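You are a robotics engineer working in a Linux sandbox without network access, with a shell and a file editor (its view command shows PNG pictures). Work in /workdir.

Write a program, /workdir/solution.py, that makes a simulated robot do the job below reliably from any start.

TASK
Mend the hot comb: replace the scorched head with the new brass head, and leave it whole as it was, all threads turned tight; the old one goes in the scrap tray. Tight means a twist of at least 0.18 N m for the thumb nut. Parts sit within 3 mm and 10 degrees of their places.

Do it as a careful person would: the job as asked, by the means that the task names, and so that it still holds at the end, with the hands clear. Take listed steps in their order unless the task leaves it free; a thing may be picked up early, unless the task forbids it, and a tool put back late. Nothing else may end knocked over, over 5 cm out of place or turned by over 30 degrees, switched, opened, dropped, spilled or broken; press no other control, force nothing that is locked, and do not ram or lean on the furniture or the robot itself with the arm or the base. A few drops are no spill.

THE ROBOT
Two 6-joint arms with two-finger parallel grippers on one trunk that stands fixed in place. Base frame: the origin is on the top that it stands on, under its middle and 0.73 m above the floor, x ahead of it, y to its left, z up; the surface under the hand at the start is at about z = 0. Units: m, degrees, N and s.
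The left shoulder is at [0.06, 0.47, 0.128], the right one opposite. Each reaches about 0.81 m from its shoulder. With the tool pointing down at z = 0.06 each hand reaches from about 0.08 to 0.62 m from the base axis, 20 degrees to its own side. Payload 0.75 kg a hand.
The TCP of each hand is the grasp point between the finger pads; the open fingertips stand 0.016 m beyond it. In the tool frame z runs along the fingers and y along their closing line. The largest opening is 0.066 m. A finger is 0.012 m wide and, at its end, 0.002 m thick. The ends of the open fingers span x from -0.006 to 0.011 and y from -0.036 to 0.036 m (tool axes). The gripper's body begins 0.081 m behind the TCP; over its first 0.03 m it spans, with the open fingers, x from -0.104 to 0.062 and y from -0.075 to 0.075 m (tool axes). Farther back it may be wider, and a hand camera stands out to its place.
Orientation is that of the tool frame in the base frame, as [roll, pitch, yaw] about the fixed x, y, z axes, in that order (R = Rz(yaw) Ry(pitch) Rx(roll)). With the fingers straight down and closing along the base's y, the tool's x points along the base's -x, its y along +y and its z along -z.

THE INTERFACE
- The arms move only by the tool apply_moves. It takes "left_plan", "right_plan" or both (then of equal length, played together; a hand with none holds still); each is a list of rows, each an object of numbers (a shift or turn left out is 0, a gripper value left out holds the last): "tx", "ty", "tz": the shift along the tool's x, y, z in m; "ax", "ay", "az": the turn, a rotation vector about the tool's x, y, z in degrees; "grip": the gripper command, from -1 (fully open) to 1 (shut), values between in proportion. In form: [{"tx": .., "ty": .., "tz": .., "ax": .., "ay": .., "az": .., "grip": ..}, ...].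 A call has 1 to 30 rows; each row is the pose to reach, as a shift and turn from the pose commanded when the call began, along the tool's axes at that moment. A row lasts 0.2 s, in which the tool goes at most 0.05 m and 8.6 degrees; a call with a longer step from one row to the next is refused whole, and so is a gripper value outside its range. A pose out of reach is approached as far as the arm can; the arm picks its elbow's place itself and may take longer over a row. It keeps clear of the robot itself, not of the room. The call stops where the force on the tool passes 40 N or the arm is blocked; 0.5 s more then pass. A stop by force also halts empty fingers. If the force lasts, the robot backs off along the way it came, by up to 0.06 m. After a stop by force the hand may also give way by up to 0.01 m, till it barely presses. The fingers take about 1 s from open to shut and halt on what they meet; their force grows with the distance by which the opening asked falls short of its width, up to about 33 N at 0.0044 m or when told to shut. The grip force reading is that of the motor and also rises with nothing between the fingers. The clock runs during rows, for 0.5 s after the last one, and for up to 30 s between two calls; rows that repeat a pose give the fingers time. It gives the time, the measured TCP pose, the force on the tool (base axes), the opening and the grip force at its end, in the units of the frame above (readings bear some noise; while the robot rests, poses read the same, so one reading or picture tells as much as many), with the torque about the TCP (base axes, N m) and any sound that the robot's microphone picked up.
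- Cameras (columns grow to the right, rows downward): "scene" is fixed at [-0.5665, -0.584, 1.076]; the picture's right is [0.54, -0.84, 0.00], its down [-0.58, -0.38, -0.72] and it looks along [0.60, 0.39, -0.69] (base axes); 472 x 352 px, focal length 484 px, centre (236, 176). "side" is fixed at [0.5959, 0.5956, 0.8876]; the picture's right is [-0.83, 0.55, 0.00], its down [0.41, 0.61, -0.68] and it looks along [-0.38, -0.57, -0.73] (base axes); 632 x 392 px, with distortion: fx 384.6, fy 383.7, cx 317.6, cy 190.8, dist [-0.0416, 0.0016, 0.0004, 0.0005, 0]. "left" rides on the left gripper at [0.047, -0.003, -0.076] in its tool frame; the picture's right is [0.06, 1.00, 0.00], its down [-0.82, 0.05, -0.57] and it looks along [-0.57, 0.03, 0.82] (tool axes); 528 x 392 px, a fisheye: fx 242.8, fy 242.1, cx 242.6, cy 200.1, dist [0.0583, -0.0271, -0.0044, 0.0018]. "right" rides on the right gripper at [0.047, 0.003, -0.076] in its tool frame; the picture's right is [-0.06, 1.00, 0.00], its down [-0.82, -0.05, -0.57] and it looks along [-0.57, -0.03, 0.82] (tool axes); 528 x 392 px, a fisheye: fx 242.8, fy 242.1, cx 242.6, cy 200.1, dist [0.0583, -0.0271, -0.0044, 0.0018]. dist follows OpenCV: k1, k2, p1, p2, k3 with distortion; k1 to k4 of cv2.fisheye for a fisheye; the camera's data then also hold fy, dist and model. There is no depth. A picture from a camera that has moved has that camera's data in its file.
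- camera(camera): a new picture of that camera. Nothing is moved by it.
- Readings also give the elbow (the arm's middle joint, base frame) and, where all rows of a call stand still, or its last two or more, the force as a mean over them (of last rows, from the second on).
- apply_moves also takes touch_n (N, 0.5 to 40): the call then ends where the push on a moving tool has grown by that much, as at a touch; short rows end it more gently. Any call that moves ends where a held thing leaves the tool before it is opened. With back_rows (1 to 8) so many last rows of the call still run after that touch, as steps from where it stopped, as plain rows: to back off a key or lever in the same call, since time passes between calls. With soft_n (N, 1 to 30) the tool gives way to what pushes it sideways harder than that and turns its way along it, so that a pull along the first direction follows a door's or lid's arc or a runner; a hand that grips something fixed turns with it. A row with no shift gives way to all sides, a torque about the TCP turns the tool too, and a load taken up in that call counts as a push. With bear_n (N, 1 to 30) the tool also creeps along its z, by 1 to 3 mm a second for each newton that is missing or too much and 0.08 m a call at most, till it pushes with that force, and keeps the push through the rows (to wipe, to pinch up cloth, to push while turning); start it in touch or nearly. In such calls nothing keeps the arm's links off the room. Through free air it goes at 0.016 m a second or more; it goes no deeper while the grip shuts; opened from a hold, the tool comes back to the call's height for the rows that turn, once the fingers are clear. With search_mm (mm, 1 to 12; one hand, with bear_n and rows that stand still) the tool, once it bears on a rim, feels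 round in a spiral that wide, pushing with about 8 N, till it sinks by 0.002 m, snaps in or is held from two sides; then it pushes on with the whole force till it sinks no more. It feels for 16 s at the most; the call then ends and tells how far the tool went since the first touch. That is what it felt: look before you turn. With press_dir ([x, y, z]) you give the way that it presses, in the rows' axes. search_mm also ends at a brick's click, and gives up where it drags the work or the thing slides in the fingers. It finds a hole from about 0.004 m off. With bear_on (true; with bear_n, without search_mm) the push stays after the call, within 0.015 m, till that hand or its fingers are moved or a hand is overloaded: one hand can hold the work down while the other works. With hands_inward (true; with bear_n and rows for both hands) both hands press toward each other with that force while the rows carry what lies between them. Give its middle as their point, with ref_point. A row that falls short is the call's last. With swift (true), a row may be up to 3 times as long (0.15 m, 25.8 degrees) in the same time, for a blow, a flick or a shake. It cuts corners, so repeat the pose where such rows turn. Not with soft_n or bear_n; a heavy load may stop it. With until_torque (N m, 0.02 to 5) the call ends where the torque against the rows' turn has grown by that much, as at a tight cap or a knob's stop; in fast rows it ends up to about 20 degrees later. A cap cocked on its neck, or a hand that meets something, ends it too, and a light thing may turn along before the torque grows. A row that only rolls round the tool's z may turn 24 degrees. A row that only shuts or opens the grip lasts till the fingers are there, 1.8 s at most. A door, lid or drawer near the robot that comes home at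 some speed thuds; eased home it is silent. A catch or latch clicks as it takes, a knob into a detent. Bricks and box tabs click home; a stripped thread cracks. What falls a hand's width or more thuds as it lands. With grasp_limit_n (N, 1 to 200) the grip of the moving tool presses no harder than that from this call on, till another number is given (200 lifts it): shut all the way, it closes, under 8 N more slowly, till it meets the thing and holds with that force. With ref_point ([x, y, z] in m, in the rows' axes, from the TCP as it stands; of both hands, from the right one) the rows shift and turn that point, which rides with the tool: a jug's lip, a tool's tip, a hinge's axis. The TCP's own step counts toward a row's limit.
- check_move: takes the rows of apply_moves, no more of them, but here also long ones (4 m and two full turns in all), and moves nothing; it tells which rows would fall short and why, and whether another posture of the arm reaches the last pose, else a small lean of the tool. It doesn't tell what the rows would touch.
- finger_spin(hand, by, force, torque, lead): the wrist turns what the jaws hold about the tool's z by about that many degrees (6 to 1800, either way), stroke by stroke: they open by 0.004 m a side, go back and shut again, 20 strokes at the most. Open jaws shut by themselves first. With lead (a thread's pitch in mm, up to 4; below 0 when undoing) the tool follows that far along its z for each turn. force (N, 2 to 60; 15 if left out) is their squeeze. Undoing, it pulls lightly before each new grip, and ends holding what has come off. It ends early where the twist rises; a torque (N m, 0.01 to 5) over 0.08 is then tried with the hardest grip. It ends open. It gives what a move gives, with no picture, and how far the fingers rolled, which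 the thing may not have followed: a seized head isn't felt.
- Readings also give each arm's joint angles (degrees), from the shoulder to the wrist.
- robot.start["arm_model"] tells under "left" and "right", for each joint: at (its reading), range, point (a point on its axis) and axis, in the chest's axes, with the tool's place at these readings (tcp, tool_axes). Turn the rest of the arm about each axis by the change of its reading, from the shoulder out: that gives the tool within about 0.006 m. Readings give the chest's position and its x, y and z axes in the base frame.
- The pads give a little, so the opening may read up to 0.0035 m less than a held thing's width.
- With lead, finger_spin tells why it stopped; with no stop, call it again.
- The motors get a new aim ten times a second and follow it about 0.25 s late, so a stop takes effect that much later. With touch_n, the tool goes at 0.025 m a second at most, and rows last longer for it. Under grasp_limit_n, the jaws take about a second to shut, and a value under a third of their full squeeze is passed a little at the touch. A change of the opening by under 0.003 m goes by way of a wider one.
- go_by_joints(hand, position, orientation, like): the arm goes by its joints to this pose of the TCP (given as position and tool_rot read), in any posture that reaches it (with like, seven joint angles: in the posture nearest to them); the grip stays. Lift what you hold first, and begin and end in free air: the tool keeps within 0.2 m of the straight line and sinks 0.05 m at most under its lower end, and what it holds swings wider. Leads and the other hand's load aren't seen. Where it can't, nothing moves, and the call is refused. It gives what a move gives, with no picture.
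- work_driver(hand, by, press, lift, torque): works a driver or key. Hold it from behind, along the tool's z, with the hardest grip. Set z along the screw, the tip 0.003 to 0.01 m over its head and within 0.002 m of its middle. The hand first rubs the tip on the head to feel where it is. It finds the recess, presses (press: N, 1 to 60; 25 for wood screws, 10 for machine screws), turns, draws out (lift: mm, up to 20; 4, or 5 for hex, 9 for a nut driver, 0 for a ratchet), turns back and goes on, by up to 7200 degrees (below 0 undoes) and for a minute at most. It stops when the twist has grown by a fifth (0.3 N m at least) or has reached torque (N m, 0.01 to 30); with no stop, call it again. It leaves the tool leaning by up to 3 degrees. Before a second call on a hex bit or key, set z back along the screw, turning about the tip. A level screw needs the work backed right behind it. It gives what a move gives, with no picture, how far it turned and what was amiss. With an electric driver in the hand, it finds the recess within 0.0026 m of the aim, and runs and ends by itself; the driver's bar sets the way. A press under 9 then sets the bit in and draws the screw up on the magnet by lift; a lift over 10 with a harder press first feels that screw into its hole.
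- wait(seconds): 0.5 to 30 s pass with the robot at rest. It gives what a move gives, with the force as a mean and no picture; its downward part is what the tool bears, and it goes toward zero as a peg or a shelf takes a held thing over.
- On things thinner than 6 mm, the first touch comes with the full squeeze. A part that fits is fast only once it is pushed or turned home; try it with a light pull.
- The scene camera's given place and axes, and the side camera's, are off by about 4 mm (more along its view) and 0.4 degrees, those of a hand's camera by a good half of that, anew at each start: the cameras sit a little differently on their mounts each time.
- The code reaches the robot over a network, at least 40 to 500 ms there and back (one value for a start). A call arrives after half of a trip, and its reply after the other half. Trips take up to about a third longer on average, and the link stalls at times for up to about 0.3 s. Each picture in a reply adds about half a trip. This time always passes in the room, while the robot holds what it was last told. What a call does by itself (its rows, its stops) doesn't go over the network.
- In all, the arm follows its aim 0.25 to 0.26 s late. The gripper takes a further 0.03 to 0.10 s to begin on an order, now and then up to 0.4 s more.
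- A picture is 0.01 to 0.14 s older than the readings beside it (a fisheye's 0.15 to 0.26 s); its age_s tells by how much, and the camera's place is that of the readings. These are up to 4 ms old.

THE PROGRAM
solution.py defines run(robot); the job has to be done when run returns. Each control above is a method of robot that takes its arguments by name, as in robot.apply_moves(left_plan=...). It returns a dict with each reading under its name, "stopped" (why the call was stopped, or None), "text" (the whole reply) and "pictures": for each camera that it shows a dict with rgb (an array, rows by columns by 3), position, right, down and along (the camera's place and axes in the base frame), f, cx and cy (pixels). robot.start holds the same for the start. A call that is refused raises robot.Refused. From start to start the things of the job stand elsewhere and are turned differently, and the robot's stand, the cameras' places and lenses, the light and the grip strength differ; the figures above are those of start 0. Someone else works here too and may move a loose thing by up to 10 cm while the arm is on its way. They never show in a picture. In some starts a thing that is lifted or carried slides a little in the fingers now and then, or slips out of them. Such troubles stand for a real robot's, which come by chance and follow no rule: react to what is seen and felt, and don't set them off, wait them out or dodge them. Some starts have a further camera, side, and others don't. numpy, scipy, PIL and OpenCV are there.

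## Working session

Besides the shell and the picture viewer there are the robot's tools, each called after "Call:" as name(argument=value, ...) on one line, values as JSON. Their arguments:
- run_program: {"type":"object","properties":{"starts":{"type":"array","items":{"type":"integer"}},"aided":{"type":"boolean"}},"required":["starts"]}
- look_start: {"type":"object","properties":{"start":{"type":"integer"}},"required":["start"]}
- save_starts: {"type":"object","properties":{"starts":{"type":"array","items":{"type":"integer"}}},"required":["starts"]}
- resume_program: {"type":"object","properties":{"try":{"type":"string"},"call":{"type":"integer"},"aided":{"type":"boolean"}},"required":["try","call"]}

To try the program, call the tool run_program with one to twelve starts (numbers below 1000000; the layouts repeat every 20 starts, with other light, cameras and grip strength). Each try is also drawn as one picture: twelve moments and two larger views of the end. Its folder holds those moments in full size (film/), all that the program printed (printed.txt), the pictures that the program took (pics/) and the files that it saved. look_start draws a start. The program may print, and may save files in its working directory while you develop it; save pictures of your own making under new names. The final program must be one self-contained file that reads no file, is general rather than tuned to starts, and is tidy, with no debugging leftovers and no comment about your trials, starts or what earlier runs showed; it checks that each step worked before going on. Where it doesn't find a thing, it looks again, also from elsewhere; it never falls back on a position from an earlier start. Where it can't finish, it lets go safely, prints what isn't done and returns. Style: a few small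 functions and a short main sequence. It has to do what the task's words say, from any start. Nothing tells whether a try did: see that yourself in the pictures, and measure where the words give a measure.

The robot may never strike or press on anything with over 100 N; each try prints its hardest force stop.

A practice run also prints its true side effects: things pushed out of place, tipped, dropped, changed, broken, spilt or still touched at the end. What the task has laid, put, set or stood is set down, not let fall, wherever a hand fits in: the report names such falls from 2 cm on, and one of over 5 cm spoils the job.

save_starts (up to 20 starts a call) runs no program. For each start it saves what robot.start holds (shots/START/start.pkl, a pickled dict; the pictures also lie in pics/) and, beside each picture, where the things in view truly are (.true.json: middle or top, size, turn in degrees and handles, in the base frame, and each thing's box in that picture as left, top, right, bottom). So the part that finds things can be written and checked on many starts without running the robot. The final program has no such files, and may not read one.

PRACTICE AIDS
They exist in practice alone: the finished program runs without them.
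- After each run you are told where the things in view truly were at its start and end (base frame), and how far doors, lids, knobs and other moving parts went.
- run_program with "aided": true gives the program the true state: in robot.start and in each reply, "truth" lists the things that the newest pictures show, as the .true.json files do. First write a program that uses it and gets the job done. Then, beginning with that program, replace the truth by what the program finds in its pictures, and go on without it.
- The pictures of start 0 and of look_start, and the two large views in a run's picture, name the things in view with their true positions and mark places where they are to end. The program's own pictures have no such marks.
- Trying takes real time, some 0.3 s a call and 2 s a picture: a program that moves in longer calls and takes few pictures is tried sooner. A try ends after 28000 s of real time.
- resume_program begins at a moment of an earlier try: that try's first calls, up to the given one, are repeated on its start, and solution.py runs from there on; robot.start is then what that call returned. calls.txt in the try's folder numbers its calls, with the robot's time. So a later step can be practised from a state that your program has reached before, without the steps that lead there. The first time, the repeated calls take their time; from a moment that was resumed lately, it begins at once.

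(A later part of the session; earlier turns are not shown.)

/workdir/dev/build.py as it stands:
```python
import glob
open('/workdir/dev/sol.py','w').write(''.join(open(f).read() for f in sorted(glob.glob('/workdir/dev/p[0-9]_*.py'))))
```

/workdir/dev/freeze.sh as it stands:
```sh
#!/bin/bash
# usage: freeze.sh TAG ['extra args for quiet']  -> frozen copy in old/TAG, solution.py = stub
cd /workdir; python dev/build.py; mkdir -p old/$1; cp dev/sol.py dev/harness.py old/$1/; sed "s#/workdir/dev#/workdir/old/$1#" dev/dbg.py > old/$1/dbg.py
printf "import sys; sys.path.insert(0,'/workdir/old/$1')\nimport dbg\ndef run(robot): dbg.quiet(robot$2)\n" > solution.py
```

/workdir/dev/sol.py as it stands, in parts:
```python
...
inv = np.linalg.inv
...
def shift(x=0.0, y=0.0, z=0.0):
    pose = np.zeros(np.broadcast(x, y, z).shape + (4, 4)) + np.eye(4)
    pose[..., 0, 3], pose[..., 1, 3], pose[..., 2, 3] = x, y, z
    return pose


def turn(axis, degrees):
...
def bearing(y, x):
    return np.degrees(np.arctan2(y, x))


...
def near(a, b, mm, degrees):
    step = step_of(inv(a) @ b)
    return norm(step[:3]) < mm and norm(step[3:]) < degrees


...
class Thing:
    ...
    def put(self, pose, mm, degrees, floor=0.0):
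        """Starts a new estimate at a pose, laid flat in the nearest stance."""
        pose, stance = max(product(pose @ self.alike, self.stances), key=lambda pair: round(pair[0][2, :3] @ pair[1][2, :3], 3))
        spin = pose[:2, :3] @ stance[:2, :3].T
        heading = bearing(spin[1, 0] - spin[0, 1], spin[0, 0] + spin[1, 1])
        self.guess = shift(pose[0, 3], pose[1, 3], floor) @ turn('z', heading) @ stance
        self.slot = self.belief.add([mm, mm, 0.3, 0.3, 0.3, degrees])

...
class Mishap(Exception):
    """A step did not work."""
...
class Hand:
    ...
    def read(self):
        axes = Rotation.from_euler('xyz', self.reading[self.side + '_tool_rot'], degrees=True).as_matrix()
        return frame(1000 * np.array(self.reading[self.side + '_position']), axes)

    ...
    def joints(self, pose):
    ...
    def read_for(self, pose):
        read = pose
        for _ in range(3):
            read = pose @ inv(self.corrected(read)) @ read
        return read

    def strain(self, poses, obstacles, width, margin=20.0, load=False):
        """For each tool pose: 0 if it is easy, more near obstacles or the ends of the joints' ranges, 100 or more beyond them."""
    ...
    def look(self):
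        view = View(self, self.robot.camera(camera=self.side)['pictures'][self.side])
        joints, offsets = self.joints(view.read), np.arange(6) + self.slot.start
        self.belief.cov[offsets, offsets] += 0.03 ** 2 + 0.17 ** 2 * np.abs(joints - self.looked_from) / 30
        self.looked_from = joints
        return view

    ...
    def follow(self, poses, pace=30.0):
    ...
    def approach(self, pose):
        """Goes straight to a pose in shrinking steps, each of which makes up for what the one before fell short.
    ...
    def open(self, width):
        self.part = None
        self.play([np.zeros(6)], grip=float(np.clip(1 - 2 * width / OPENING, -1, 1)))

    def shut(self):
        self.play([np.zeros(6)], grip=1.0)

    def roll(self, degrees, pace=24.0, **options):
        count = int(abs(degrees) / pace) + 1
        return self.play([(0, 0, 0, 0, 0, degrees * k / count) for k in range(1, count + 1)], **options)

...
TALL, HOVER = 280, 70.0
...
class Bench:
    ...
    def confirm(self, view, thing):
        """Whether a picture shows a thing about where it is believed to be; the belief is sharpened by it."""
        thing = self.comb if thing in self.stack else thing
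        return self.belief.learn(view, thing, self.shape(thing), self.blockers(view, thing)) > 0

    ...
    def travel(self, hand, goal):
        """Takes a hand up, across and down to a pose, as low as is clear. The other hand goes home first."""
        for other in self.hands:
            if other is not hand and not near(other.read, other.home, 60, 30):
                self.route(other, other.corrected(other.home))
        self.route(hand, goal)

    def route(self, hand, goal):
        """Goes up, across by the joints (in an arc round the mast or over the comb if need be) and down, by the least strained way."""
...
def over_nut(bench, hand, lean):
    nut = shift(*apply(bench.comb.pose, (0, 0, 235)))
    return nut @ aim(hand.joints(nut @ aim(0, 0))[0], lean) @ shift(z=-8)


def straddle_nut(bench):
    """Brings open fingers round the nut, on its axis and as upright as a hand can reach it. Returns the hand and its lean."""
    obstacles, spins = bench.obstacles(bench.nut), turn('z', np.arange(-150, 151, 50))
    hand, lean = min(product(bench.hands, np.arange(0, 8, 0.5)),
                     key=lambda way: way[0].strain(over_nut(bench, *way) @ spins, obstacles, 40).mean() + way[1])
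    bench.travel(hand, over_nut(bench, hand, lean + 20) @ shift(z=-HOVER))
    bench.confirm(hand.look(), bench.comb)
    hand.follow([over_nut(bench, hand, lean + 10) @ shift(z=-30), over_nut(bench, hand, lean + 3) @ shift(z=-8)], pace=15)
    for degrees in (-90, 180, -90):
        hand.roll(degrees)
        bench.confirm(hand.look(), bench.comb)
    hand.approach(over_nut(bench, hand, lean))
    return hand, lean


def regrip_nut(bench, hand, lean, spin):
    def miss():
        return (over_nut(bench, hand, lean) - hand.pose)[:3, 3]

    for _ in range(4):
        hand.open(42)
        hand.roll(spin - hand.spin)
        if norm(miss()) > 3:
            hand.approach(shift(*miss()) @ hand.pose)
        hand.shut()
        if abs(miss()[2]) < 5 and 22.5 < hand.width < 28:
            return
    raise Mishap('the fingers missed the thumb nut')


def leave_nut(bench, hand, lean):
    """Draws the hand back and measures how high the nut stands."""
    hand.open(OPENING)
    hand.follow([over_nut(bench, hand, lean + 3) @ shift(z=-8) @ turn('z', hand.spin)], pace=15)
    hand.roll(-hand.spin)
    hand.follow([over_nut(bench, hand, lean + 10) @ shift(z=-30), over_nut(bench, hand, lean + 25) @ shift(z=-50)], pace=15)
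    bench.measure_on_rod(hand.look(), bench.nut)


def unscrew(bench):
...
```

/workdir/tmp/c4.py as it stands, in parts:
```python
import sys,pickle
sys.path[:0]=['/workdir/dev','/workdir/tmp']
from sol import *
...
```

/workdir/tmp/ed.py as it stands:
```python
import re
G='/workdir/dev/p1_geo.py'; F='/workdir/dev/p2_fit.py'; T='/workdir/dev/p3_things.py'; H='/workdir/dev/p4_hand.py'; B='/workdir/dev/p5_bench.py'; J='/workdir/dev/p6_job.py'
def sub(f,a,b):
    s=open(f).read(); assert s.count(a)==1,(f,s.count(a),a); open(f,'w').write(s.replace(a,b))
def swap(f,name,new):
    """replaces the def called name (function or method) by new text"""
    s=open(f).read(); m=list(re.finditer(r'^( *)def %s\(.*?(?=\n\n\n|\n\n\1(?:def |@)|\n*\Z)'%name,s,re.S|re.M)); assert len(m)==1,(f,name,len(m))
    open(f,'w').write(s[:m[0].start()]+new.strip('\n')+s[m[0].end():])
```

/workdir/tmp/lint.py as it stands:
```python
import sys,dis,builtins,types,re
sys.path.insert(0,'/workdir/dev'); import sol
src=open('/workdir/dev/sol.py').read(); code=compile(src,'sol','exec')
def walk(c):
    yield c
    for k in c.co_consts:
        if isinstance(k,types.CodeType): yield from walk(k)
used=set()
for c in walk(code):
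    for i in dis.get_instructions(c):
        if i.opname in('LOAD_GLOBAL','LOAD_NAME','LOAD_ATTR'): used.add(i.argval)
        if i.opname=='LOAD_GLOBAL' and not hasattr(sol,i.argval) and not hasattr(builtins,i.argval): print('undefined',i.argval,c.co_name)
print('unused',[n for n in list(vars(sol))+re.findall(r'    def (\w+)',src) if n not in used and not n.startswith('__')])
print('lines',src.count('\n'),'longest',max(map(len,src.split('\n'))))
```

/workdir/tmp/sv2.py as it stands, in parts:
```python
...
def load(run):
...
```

```bash
cd /workdir/tmp; cat > e11.py <<'E'
from ed import *
swap(J,'straddle_nut','''
def straddle_nut(bench):
    """Brings open fingers round the nut, on its axis and as upright as a hand can with its elbow bent. Returns the hand and its lean."""
    def cost(hand, lean):
        pose = over_nut(bench, hand, lean)
        stretch = max(27 - hand.joints(hand.read_for(pose))[2], 0)
        return hand.strain(pose @ turn('z', np.arange(-150, 151, 50)), obstacles, 40).mean() + stretch / 2 + lean

    obstacles = bench.obstacles(bench.nut)
    hand, lean = min(product(bench.hands, np.arange(0, 11, 0.5)), key=lambda way: cost(*way))
    bench.travel(hand, over_nut(bench, hand, lean + 20) @ shift(z=-HOVER))
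    bench.confirm(hand.look(), bench.comb)
    hand.follow([over_nut(bench, hand, lean + 10) @ shift(z=-30), over_nut(bench, hand, lean + 3) @ shift(z=-8)], pace=15)
    for degrees in (-90, 180, -90):
        hand.roll(degrees)
        bench.confirm(hand.look(), bench.comb)
    hand.approach(over_nut(bench, hand, lean))
    return hand, lean
''')
s=open(J).read(); a=s.index('def regrip_nut'); b=s.index('def leave_nut')
open(J,'w').write(s[:a]+'''def regrip_nut(bench, hand, lean, spin):
    """Rolls the open fingers back, clear of the guard below them, and shuts them on the nut."""
    def sunk():
        return (over_nut(bench, hand, lean) - hand.pose)[2, 3]

    def centre():
        pose = over_nut(bench, hand, lean)
        pose = pose @ turn('z', bearing(*(inv(pose) @ hand.pose)[1::-1, 0]))
        if not near(hand.pose, pose, 3, 2):
            hand.approach(pose)

    for _ in range(4):
        hand.open(42)
        if sunk() > 5:
            centre()
        hand.roll(spin - hand.spin)
        centre()
        hand.shut()
        if abs(sunk()) < 5 and 22.5 < hand.width < 28:
            return
    raise Mishap('the fingers missed the thumb nut')


'''+s[b:])
E
python e11.py; cd ..; python dev/build.py; python tmp/lint.py; cat > tmp/n1.py <<'E'
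import sys,pickle
sys.path[:0]=['/workdir/dev','/workdir/tmp']
from sol import *
np.set_printoptions(precision=1,suppress=True,linewidth=200)
n,blob,truth=pickle.load(open(f'/workdir/runs/025_start165/route.pkl','rb'))[9]
class Stop(Exception): pass
for xy in [(317,-15),(317,56),(317,-85),(281,-15),(281,21),(140,91),(175,-15),(211,21),(246,-85),(317,20)]:
    b,hand,goal=pickle.loads(blob); b.comb.put(shift(*xy,0)@turn('z',-100),1,1); b.clutter=b.clutter[:1]; b.tray.guess=b.new_head.guess=None
    for h in b.hands: h.follow=h.approach=h.roll=h.look=lambda *a,**k:0
    b.travel=b.confirm=lambda *a:0
    h,lean=straddle_nut(b); p=over_nut(b,h,lean); print(xy,h.side,lean,h.joints(h.read_for(p)))
P=shift(1,2,3)@turn('z',30); print(bearing(*(P)[1::-1,0]))
E
python tmp/n1.py
```

```text
unused ['run', 'across', 'tool', 'height', 'cost', 'sunk', 'centre', 'places']
lines 1333 longest 149
(317, -15) right 6.5 [ 60.7  45.   26.7  -0.8 102.1  -3.6]
(317, 56) left 0.0 [-58.1  40.9  33.   -0.7 104.3   2.9]
(317, -85) right 0.0 [ 56.5  33.8  45.1  -0.7 101.3  -3.6]
(281, -15) right 2.0 [ 64.2  45.   26.5  -0.7 106.8  -3.6]
(281, 21) left 1.0 [-63.7  44.3  27.1  -0.7 105.8   2.9]
(140, 91) left 0.0 [-77.8  17.4  68.8  -0.7  92.4   2.9]
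(175, -15) right 0.0 [ 75.8  35.6  42.3  -0.7 102.3  -3.7]
(211, 21) left 0.0 [-71.2  36.9  39.8  -0.7 101.6   2.9]
(246, -85) right 0.0 [64.3 25.4 57.7 -0.7 97.  -3.6]
(317, 20) left 5.5 [-60.2  44.8  26.5  -0.7 101.5   2.9]
29.999999999999996
```

```bash
cd /workdir; dev/freeze.sh 027
```

```text
(no output)
```

Call:
run_program(starts=[186,166,206,226,181,182,184,188,190,192,195,198], aided=true)

```text
start 186: the program ran to its end; ended at 921 s after 445 calls; force stops 0; side effects: none; picture: runs/027_start186/film.png
truly, at the start (base frame, m): brass head middle [0.362, -0.064, 0.036], turned 76.0 degrees; heat guard middle [0.314, -0.027, 0.213], turned -100.0 degrees; thumb nut middle [0.317, -0.015, 0.229], turned -100.0 degrees; scorched head middle [0.314, -0.028, 0.171], turned -100.0 degrees; scrap top [0.372, 0.23, 0.004], turned -100.0 degrees; black hair swatch middle [0.333, 0.41, 0.009], turned 176.0 degrees; scrap tray middle [0.372, 0.23, 0.013], turned -100.0 degrees; peg block middle [0.283, -0.201, 0.017], turned -100.0 degrees
truly, at the end (base frame, m): brass head middle [0.315, -0.028, 0.171], turned -101.0 degrees; heat guard middle [0.315, -0.026, 0.213], turned -100.0 degrees; thumb nut middle [0.317, -0.015, 0.229], turned -117.0 degrees; scorched head middle [0.377, 0.227, 0.04], turned -70.0 degrees; scrap top [0.372, 0.23, 0.004], turned -100.0 degrees; black hair swatch middle [0.333, 0.41, 0.009], turned 176.0 degrees; scrap tray middle [0.372, 0.23, 0.013], turned -100.0 degrees; peg block middle [0.283, -0.201, 0.017], turned -100.0 degrees
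The comb is mended.

start 166: the program ran to its end; ended at 824 s after 439 calls; force stops 0; side effects: none; picture: runs/027_start166/film.png
truly, at the start (base frame, m): brass head middle [0.362, -0.064, 0.036], turned 76.0 degrees; heat guard middle [0.314, -0.027, 0.213], turned -100.0 degrees; thumb nut middle [0.317, -0.015, 0.229], turned -100.0 degrees; scorched head middle [0.314, -0.028, 0.171], turned -100.0 degrees; scrap top [0.372, 0.23, 0.004], turned -100.0 degrees; black hair swatch middle [0.333, 0.41, 0.009], turned 176.0 degrees; scrap tray middle [0.372, 0.23, 0.013], turned -100.0 degrees; peg block middle [0.283, -0.201, 0.017], turned -100.0 degrees
truly, at the end (base frame, m): brass head middle [0.314, -0.027, 0.171], turned -100.0 degrees; heat guard middle [0.315, -0.027, 0.213], turned -100.0 degrees; thumb nut middle [0.317, -0.015, 0.229], turned 162.0 degrees; scorched head middle [0.375, 0.227, 0.04], turned -70.0 degrees; scrap top [0.372, 0.23, 0.004], turned -100.0 degrees; black hair swatch middle [0.333, 0.41, 0.009], turned 176.0 degrees; scrap tray middle [0.372, 0.23, 0.013], turned -100.0 degrees; peg block middle [0.283, -0.201, 0.017], turned -100.0 degrees
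The comb is mended.

start 206: the program ran to its end; ended at 896 s after 414 calls; force stops 0; side effects: none; picture: runs/027_start206/film.png
truly, at the start (base frame, m): brass head middle [0.362, -0.064, 0.036], turned 76.0 degrees; heat guard middle [0.314, -0.027, 0.213], turned -100.0 degrees; thumb nut middle [0.317, -0.015, 0.229], turned -100.0 degrees; scorched head middle [0.314, -0.028, 0.171], turned -100.0 degrees; scrap top [0.372, 0.23, 0.004], turned -100.0 degrees; black hair swatch middle [0.333, 0.41, 0.009], turned 176.0 degrees; scrap tray middle [0.372, 0.23, 0.013], turned -100.0 degrees; peg block middle [0.283, -0.201, 0.017], turned -100.0 degrees
truly, at the end (base frame, m): brass head middle [0.316, -0.028, 0.171], turned -95.0 degrees; heat guard middle [0.316, -0.027, 0.213], turned -95.0 degrees; thumb nut middle [0.317, -0.015, 0.229], turned -83.0 degrees; scorched head middle [0.375, 0.226, 0.04], turned -70.0 degrees; scrap top [0.372, 0.23, 0.004], turned -100.0 degrees; black hair swatch middle [0.333, 0.41, 0.009], turned 176.0 degrees; scrap tray middle [0.372, 0.23, 0.013], turned -100.0 degrees; peg block middle [0.283, -0.201, 0.017], turned -100.0 degrees
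The comb is mended.

start 226: the program ran to its end; ended at 944 s after 365 calls; force stops 0; side effects: none; picture: runs/027_start226/film.png
truly, at the start (base frame, m): brass head middle [0.362, -0.064, 0.036], turned 76.0 degrees; heat guard middle [0.314, -0.027, 0.213], turned -100.0 degrees; thumb nut middle [0.317, -0.015, 0.229], turned -100.0 degrees; scorched head middle [0.314, -0.028, 0.171], turned -100.0 degrees; scrap top [0.372, 0.23, 0.004], turned -100.0 degrees; black hair swatch middle [0.333, 0.41, 0.009], turned 176.0 degrees; scrap tray middle [0.372, 0.23, 0.013], turned -100.0 degrees; peg block middle [0.283, -0.201, 0.017], turned -100.0 degrees
truly, at the end (base frame, m): brass head middle [0.076, -0.025, 0.007], turned 156.0 degrees; heat guard middle [0.141, -0.168, 0.006], turned -61.0 degrees; thumb nut middle [0.431, -0.008, 0.01], turned -150.0 degrees; scorched head middle [0.374, 0.227, 0.04], turned -70.0 degrees; scrap top [0.372, 0.23, 0.004], turned -100.0 degrees; black hair swatch middle [0.333, 0.41, 0.009], turned 176.0 degrees; scrap tray middle [0.372, 0.23, 0.013], turned -100.0 degrees; peg block middle [0.283, -0.201, 0.017], turned -100.0 degrees
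 loose yet',) 
[224] MISHAP ('the brass head has shifted in the fingers',) [0.27, 0.36, 0.43]
[254] MISHAP ('the brass head slipped out of the fingers',) 
     opt inf     opt inf     opt inf     opt inf     opt inf     opt inf     opt inf     opt inf     opt inf[275] MISHAP ('no hand can get at the brass head',) 
     opt inf     opt inf     opt inf     opt inf     opt inf     opt inf     opt inf     opt inf     opt inf[292] MISHAP ('no hand can get at the brass head',) 
     opt inf     opt inf     opt inf     opt inf     opt inf     opt inf     opt inf     opt inf     opt inf[309] MISHAP ('no hand can get at the brass head',) 
     opt inf     opt inf     opt inf     opt inf     opt inf     opt inf     opt inf     opt inf     opt inf[326] MISHAP ('no hand can get at the brass head',) 
     opt inf     opt inf     opt inf     opt inf     opt inf     opt inf     opt inf     opt inf     opt inf[343] MISHAP ('no hand can get at the brass head',) 
     opt inf     opt inf     opt inf     opt inf     opt inf     opt inf     opt inf     opt inf     opt inf[360] MISHAP ('no hand can get at the brass head',) 
Not done: fit the brass head; fit the heat guard; fit and tighten the thumb nut

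start 181: the program ran to its end; ended at 677 s after 374 calls; force stops 0; side effects: none; picture: runs/027_start181/film.png
truly, at the start (base frame, m): brass head middle [0.174, 0.033, 0.036], turned 121.0 degrees; heat guard middle [0.138, -0.063, 0.213], turned -100.0 degrees; thumb nut middle [0.14, -0.05, 0.229], turned -100.0 degrees; scorched head middle [0.138, -0.063, 0.171], turned -100.0 degrees; scrap top [0.195, 0.194, 0.004], turned -100.0 degrees; black hair swatch middle [0.156, 0.374, 0.009], turned 176.0 degrees; leaflet middle [0.429, 0.19, 0.133], turned -82.0 degrees; scrap tray middle [0.195, 0.194, 0.013], turned -100.0 degrees; peg block middle [0.106, -0.237, 0.017], turned -100.0 degrees
truly, at the end (base frame, m): brass head middle [0.138, -0.063, 0.171], turned -100.0 degrees; heat guard middle [0.137, -0.062, 0.213], turned -101.0 degrees; thumb nut middle [0.14, -0.05, 0.229], turned 175.0 degrees; scorched head middle [0.197, 0.196, 0.04], turned -26.0 degrees; scrap top [0.195, 0.194, 0.004], turned -100.0 degrees; black hair swatch middle [0.156, 0.374, 0.009], turned 176.0 degrees; leaflet middle [0.429, 0.19, 0.133], turned -82.0 degrees; scrap tray middle [0.195, 0.194, 0.013], turned -100.0 degrees; peg block middle [0.106, -0.237, 0.017], turned -100.0 degrees
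The comb is mended.

start 182: the program ran to its end; ended at 767 s after 403 calls; force stops 0; side effects: none; picture: runs/027_start182/film.png
truly, at the start (base frame, m): brass head middle [0.082, -0.077, 0.036], turned -106.0 degrees; heat guard middle [0.138, -0.133, 0.213], turned -100.0 degrees; thumb nut middle [0.14, -0.121, 0.229], turned -100.0 degrees; scorched head middle [0.138, -0.134, 0.171], turned -100.0 degrees; scrap top [0.195, 0.124, 0.004], turned -100.0 degrees; black hair swatch middle [0.156, 0.304, 0.009], turned 176.0 degrees; peg block middle [0.106, -0.307, 0.017], turned -100.0 degrees; leaflet middle [0.443, 0.12, 0.133], turned -112.0 degrees
truly, at the end (base frame, m): brass head middle [0.138, -0.133, 0.171], turned -100.0 degrees; heat guard middle [0.138, -0.132, 0.213], turned -101.0 degrees; thumb nut middle [0.14, -0.121, 0.229], turned 141.0 degrees; scorched head middle [0.192, 0.132, 0.04], turned -55.0 degrees; scrap top [0.195, 0.124, 0.004], turned -100.0 degrees; black hair swatch middle [0.156, 0.304, 0.009], turned 176.0 degrees; peg block middle [0.106, -0.307, 0.017], turned -100.0 degrees; leaflet middle [0.443, 0.12, 0.133], turned -112.0 degrees
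[205] MISHAP ('the brass head would not go down the rod',) 
The comb is mended.

start 184: the program ran to its end; ended at 695 s after 380 calls; force stops 0; side effects: none; picture: runs/027_start184/film.png
truly, at the start (base frame, m): brass head middle [0.294, -0.08, 0.036], turned 100.0 degrees; heat guard middle [0.244, -0.027, 0.213], turned -100.0 degrees; thumb nut middle [0.246, -0.015, 0.229], turned -100.0 degrees; scorched head middle [0.244, -0.028, 0.171], turned -100.0 degrees; scrap top [0.301, 0.23, 0.004], turned -100.0 degrees; black hair swatch middle [0.262, 0.41, 0.009], turned 176.0 degrees; scrap tray middle [0.301, 0.23, 0.013], turned -100.0 degrees; leaflet middle [0.529, 0.211, 0.133], turned -89.0 degrees; peg block middle [0.212, -0.201, 0.017], turned -100.0 degrees
truly, at the end (base frame, m): brass head middle [0.244, -0.028, 0.171], turned -101.0 degrees; heat guard middle [0.244, -0.026, 0.213], turned -100.0 degrees; thumb nut middle [0.246, -0.015, 0.229], turned 60.0 degrees; scorched head middle [0.302, 0.232, 0.04], turned -10.0 degrees; scrap top [0.301, 0.23, 0.004], turned -100.0 degrees; black hair swatch middle [0.262, 0.41, 0.009], turned 176.0 degrees; scrap tray middle [0.301, 0.23, 0.013], turned -100.0 degrees; leaflet middle [0.529, 0.211, 0.133], turned -89.0 degrees; peg block middle [0.212, -0.201, 0.017], turned -100.0 degrees
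The comb is mended.

start 188: the program ran to its end; ended at 685 s after 359 calls; force stops 0; side effects: none; picture: runs/027_start188/film.png
truly, at the start (base frame, m): brass head middle [0.197, -0.087, 0.036], turned -121.0 degrees; heat guard middle [0.138, -0.133, 0.213], turned -100.0 degrees; thumb nut middle [0.14, -0.121, 0.229], turned -100.0 degrees; scorched head middle [0.138, -0.134, 0.171], turned -100.0 degrees; scrap top [0.195, 0.124, 0.004], turned -100.0 degrees; black hair swatch middle [0.156, 0.304, 0.009], turned 176.0 degrees; peg block middle [0.106, -0.307, 0.017], turned -100.0 degrees
truly, at the end (base frame, m): brass head middle [0.138, -0.134, 0.171], turned -100.0 degrees; heat guard middle [0.137, -0.133, 0.213], turned -100.0 degrees; thumb nut middle [0.14, -0.121, 0.229], turned 117.0 degrees; scorched head middle [0.193, 0.127, 0.04], turned -55.0 degrees; scrap top [0.195, 0.124, 0.004], turned -100.0 degrees; black hair swatch middle [0.156, 0.304, 0.009], turned 176.0 degrees; peg block middle [0.106, -0.307, 0.017], turned -100.0 degrees
The comb is mended.

start 190: the program ran to its end; ended at 704 s after 367 calls; force stops 0; side effects: none; picture: runs/027_start190/film.png
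truly, at the start (base frame, m): brass head middle [0.186, -0.182, 0.036], turned -125.0 degrees; heat guard middle [0.138, -0.063, 0.213], turned -100.0 degrees; thumb nut middle [0.14, -0.05, 0.229], turned -100.0 degrees; scorched head middle [0.138, -0.063, 0.171], turned -100.0 degrees; scrap top [0.195, 0.194, 0.004], turned -100.0 degrees; black hair swatch middle [0.156, 0.374, 0.009], turned 176.0 degrees; leaflet middle [0.436, 0.2, 0.133], turned -93.0 degrees; peg block middle [0.243, -0.183, 0.017], turned -83.0 degrees; scrap tray middle [0.195, 0.194, 0.013], turned -100.0 degrees
truly, at the end (base frame, m): brass head middle [0.138, -0.063, 0.171], turned -101.0 degrees; heat guard middle [0.138, -0.062, 0.213], turned -101.0 degrees; thumb nut middle [0.14, -0.05, 0.229], turned 110.0 degrees; scorched head middle [0.194, 0.192, 0.04], turned -26.0 degrees; scrap top [0.195, 0.194, 0.004], turned -100.0 degrees; black hair swatch middle [0.156, 0.374, 0.009], turned 176.0 degrees; leaflet middle [0.436, 0.2, 0.133], turned -93.0 degrees; peg block middle [0.243, -0.183, 0.017], turned -83.0 degrees; scrap tray middle [0.195, 0.194, 0.013], turned -100.0 degrees
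The comb is mended.

start 192: the program ran to its end; ended at 689 s after 369 calls; force stops 0; side effects: none; picture: runs/027_start192/film.png
truly, at the start (base frame, m): brass head middle [0.05, -0.312, 0.036], turned 168.0 degrees; heat guard middle [0.173, -0.098, 0.213], turned -100.0 degrees; thumb nut middle [0.175, -0.085, 0.229], turned -100.0 degrees; scorched head middle [0.173, -0.099, 0.171], turned -100.0 degrees; scrap top [0.23, 0.159, 0.004], turned -100.0 degrees; black hair swatch middle [0.191, 0.339, 0.009], turned 176.0 degrees; peg block middle [0.141, -0.272, 0.017], turned -100.0 degrees; leaflet middle [0.456, 0.168, 0.133], turned -101.0 degrees
truly, at the end (base frame, m): brass head middle [0.173, -0.098, 0.171], turned -101.0 degrees; heat guard middle [0.173, -0.097, 0.213], turned -101.0 degrees; thumb nut middle [0.175, -0.085, 0.229], turned -169.0 degrees; scorched head middle [0.226, 0.158, 0.04], turned -26.0 degrees; scrap top [0.23, 0.159, 0.004], turned -100.0 degrees; black hair swatch middle [0.191, 0.339, 0.009], turned 176.0 degrees; peg block middle [0.141, -0.272, 0.017], turned -100.0 degrees; leaflet middle [0.456, 0.168, 0.133], turned -101.0 degrees
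The comb is mended.

start 195: the program ran to its end; ended at 730 s after 361 calls; force stops 0; side effects: none; picture: runs/027_start195/film.png
truly, at the start (base frame, m): brass head middle [0.099, -0.092, 0.036], turned -27.0 degrees; heat guard middle [0.173, -0.098, 0.213], turned -100.0 degrees; thumb nut middle [0.175, -0.085, 0.229], turned -100.0 degrees; scorched head middle [0.173, -0.099, 0.171], turned -100.0 degrees; scrap top [0.23, 0.159, 0.004], turned -100.0 degrees; black hair swatch middle [0.191, 0.339, 0.009], turned 176.0 degrees; peg block middle [0.141, -0.272, 0.017], turned -100.0 degrees; leaflet middle [0.451, 0.136, 0.133], turned -89.0 degrees; scrap tray middle [0.23, 0.159, 0.013], turned -100.0 degrees
truly, at the end (base frame, m): brass head middle [0.173, -0.099, 0.171], turned -101.0 degrees; heat guard middle [0.172, -0.098, 0.213], turned -101.0 degrees; thumb nut middle [0.175, -0.085, 0.229], turned 69.0 degrees; scorched head middle [0.229, 0.156, 0.04], turned -26.0 degrees; scrap top [0.23, 0.159, 0.004], turned -100.0 degrees; black hair swatch middle [0.191, 0.339, 0.009], turned 176.0 degrees; peg block middle [0.141, -0.272, 0.017], turned -100.0 degrees; leaflet middle [0.451, 0.136, 0.133], turned -89.0 degrees; scrap tray middle [0.23, 0.159, 0.013], turned -100.0 degrees
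The comb is mended.

start 198: the program ran to its end; ended at 804 s after 369 calls; force stops 0; side effects: none; picture: runs/027_start198/film.png
truly, at the start (base frame, m): brass head middle [0.184, 0.012, 0.036], turned 169.0 degrees; heat guard middle [0.208, -0.063, 0.213], turned -100.0 degrees; thumb nut middle [0.211, -0.05, 0.229], turned -100.0 degrees; scorched head middle [0.208, -0.063, 0.171], turned -100.0 degrees; scrap top [0.265, 0.194, 0.004], turned -100.0 degrees; black hair swatch middle [0.227, 0.374, 0.009], turned 176.0 degrees; peg block middle [0.177, -0.237, 0.017], turned -100.0 degrees; scrap tray middle [0.265, 0.194, 0.013], turned -100.0 degrees
truly, at the end (base frame, m): brass head middle [0.208, -0.063, 0.171], turned -100.0 degrees; heat guard middle [0.208, -0.063, 0.213], turned -101.0 degrees; thumb nut middle [0.211, -0.05, 0.229], turned 87.0 degrees; scorched head middle [0.267, 0.197, 0.04], turned -10.0 degrees; scrap top [0.265, 0.194, 0.004], turned -100.0 degrees; black hair swatch middle [0.227, 0.374, 0.009], turned 176.0 degrees; peg block middle [0.177, -0.237, 0.017], turned -100.0 degrees; scrap tray middle [0.265, 0.194, 0.013], turned -100.0 degrees
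The comb is mended.
```

```bash
cd /workdir; L=runs/027_start226/log.txt; grep -n "MISHAP" $L | head -3 | cut -c1-200; sed -n '/^\[2[01][0-9]\]/,/^\[29[0-9]\]/p' $L | sed 's/     opt [0-9.inf]*//g' | cut -c1-250 | head -60; grep -n "on rod" $L | head -4
```

```text
44:[82] MISHAP ('the thumb nut is not loose yet',) 
93:[224] MISHAP ('the brass head has shifted in the fingers',) [0.27, 0.36, 0.43]
106:[254] MISHAP ('the brass head slipped out of the fingers',) 
[202]   approach [-0.5  0.2  0.4  0.1  0.   0.1]  t 485.7 p [160.3 -40.   46.4] w 17.5 F [0.3, 0.3, 2.5] M [-0.27, -0.01, -0.02]  
[203]   press (4,) {'rows': 8} t 488.1 p [160.1 -38.6  32.5] w 17.5 F [0.0, 1.5, 8.6] M [-0.36, -0.01, -0.07]  
[204]   press (4,) {'rows': 8} t 490.4 p [160.  -38.6  32.5] w 17.5 F [1.2, 2.1, 6.1] M [-0.07, 0.02, -0.03]  
[208]   see brass head 0.77 |x| 0.3 at [160.4 -38.8  -0. ] yaw -60.3 dhand [-0.4  0.3 -0.3 -0.   0.1 -0. ]
[208] PLAN brass head right w 18.5 pick [161.7 -41.1  33.2] lean 30 hd 120 goal [314.9 -12.7 135.2] lean 30 hd 80 direct
[213]   see brass head 0.71 |x| 0.4 at [159.9 -38.6  -0. ] yaw -60.1 dhand [-0.6 -0.9 -0.2 -0.1  0.1  0.2]
[216]   see brass head 0.67 |x| 0.5 at [160.  -38.5  -0. ] yaw -60.1 dhand [-0.1  0.3  0.1  0.   0.  -0.1]
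[220]   approach [0.1 0.4 0.4 0.  0.1 0.2]  t 520.8 p [160.9 -40.9  32.8] w 42.7 F [-1.3, -5.7, 1.1] M [0.13, -0.05, -0.12]  
[221]   shut ()  t 522.2 p [160.6 -40.3  32.9] w 17.5 F [-1.5, -1.5, 2.8] M [-0.12, 0.02, 0.13]  
[224] MISHAP ('the brass head has shifted in the fingers',) [0.27, 0.36, 0.43]
Setback: the brass head has shifted in the fingers.
[225]   shut ()  t 528.1 p [160.2 -43.9  65.1] w 17.3 F [1.3, 1.1, -6.6] M [0.18, -0.08, -0.13]  
[229]   press (4,) {'rows': 8} t 542.9 p [130.4 -39.3  96.2] w 17.3 F [0.0, 0.7, 2.0] M [-0.25, 0.07, -0.02]  
[230]   press (4,) {'rows': 8} t 545.2 p [130.4 -39.   76.3] w 17.3 F [0.6, -0.2, 2.3] M [-0.2, 0.13, -0.03]  
[231]   press (4,) {'rows': 8} t 547.6 p [131.  -36.   65.4] w 17.3 F [0.2, 1.5, 8.6] M [-0.28, 0.06, -0.04]  
[232]   press (4,) {'rows': 8} t 550.0 p [130.9 -35.9  65.3] w 17.3 F [0.8, 0.9, 6.9] M [-0.1, 0.03, -0.04]  
[235] PLAN brass head left w 18.5 pick [132.5 -28.1  33.2] lean 30 hd -105 goal [315.  -12.6 135.2] lean 30 hd -100 direct
[242]   see brass head 0.89 |x| 4.3 at [128.4 -43.3   0.1] yaw -106.4 dhand [19.4 -0.2  4.5  0.3 -0.6 -1.3]
[245]   see brass head 0.85 |x| 1.0 at [128.2 -44.3   0.1] yaw -106.3 dhand [ 1.   0.2 -0.2 -0.   0.1 -0. ]
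[249]   approach [ 0.1 -0.4  1.3  0.1 -0.1 -0.2]  t 585.1 p [128.4 -42.2  32. ] w 42.7 F [-1.8, 8.7, 0.6] M [-0.14, -0.17, 0.02]  
[250]   shut ()  t 586.4 p [127.8 -43.   32.1] w 17.5 F [-0.7, 6.1, 1.4] M [0.0, -0.09, -0.04]  
[253]   load 0.72/0.72/0.72 slip [-0.4  0.  -0.7 -0.2  0.5 -0.5] in comb [  62.1 -181.    31.4   -1.     2.    -5.7] mid [123.2 -54.5  66.4] truth [122 -61  66] y-106.0 t2
[254] MISHAP ('the brass head slipped out of the fingers',) 
Setback: the brass head slipped out of the fingers.
[262]   see comb 0.75 |x| 1.0 at [316.1 -11.    0.2] yaw -100.1 dhand [ 1.9  1.9  0.2  0.1 -0.1 -0.3]
[262]   on rod brass head None col 0.00 truth [ 76 -25   7] y156.0 t90
[265]   see comb 0.74 |x| 0.3 at [316.1 -11.    0.2] yaw -100.1 dhand [ 0.1 -0.2 -0.2 -0.1 -0.  -0.1]
[265]   on rod brass head None col 0.00 truth [ 76 -25   7] y156.0 t90
[270] find brass head 2 True [ 70.6 -60.3   9.2] [ 73.2 -22.1   6.4] truth [ 76 -25   7] y156.0 t90
[275]   see brass head 0.54 |x| 0.6 at [ 70.6 -61.1   9.2] yaw 156.0 dhand [-0.5  0.4 -0.3 -0.3 -0.  -0.1]
[275]   see brass head 0.68 |x| 1.1 at [ 70.4 -61.    9.3] yaw 156.2 dhand [ 0.6  0.1 -0.6  0.1 -0.1 -0.2]
[275] MISHAP ('no hand can get at the brass head',) 
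Setback: no hand can get at the brass head.
[279]   see comb 0.76 |x| 0.5 at [316.1 -11.    0.3] yaw -100.1 dhand [-0.2 -0.2  0.2 -0.   0.   0.1]
[279]   on rod brass head None col 0.00 truth [ 76 -25   7] y156.0 t90
[282]   see comb 0.74 |x| 0.3 at [316.1 -11.    0.3] yaw -100.1 dhand [-0.2 -0.3  0.  -0.1  0.  -0.1]
[282]   on rod brass head None col 0.00 truth [ 76 -25   7] y156.0 t90
[287] find brass head 2 True [ 69.8 -60.1   9.2] [ 72.6 -21.9   6.4] truth [ 76 -25   7] y156.0 t90
[292]   see brass head 0.63 |x| 0.7 at [ 69.6 -60.3   9.2] yaw 155.6 dhand [-0.1 -0.2  0.  -0.2 -0.1 -0.2]
43:[82]   on rod thumb nut None col 0.00 truth [431  -8  10] y-150.0 t0
47:[85]   on rod thumb nut None col 0.00 truth [431  -8  10] y-150.0 t0
49:[88]   on rod thumb nut None col 0.00 truth [431  -8  10] y-150.0 t0
109:[262]   on rod brass head None col 0.00 truth [ 76 -25   7] y156.0 t90
```

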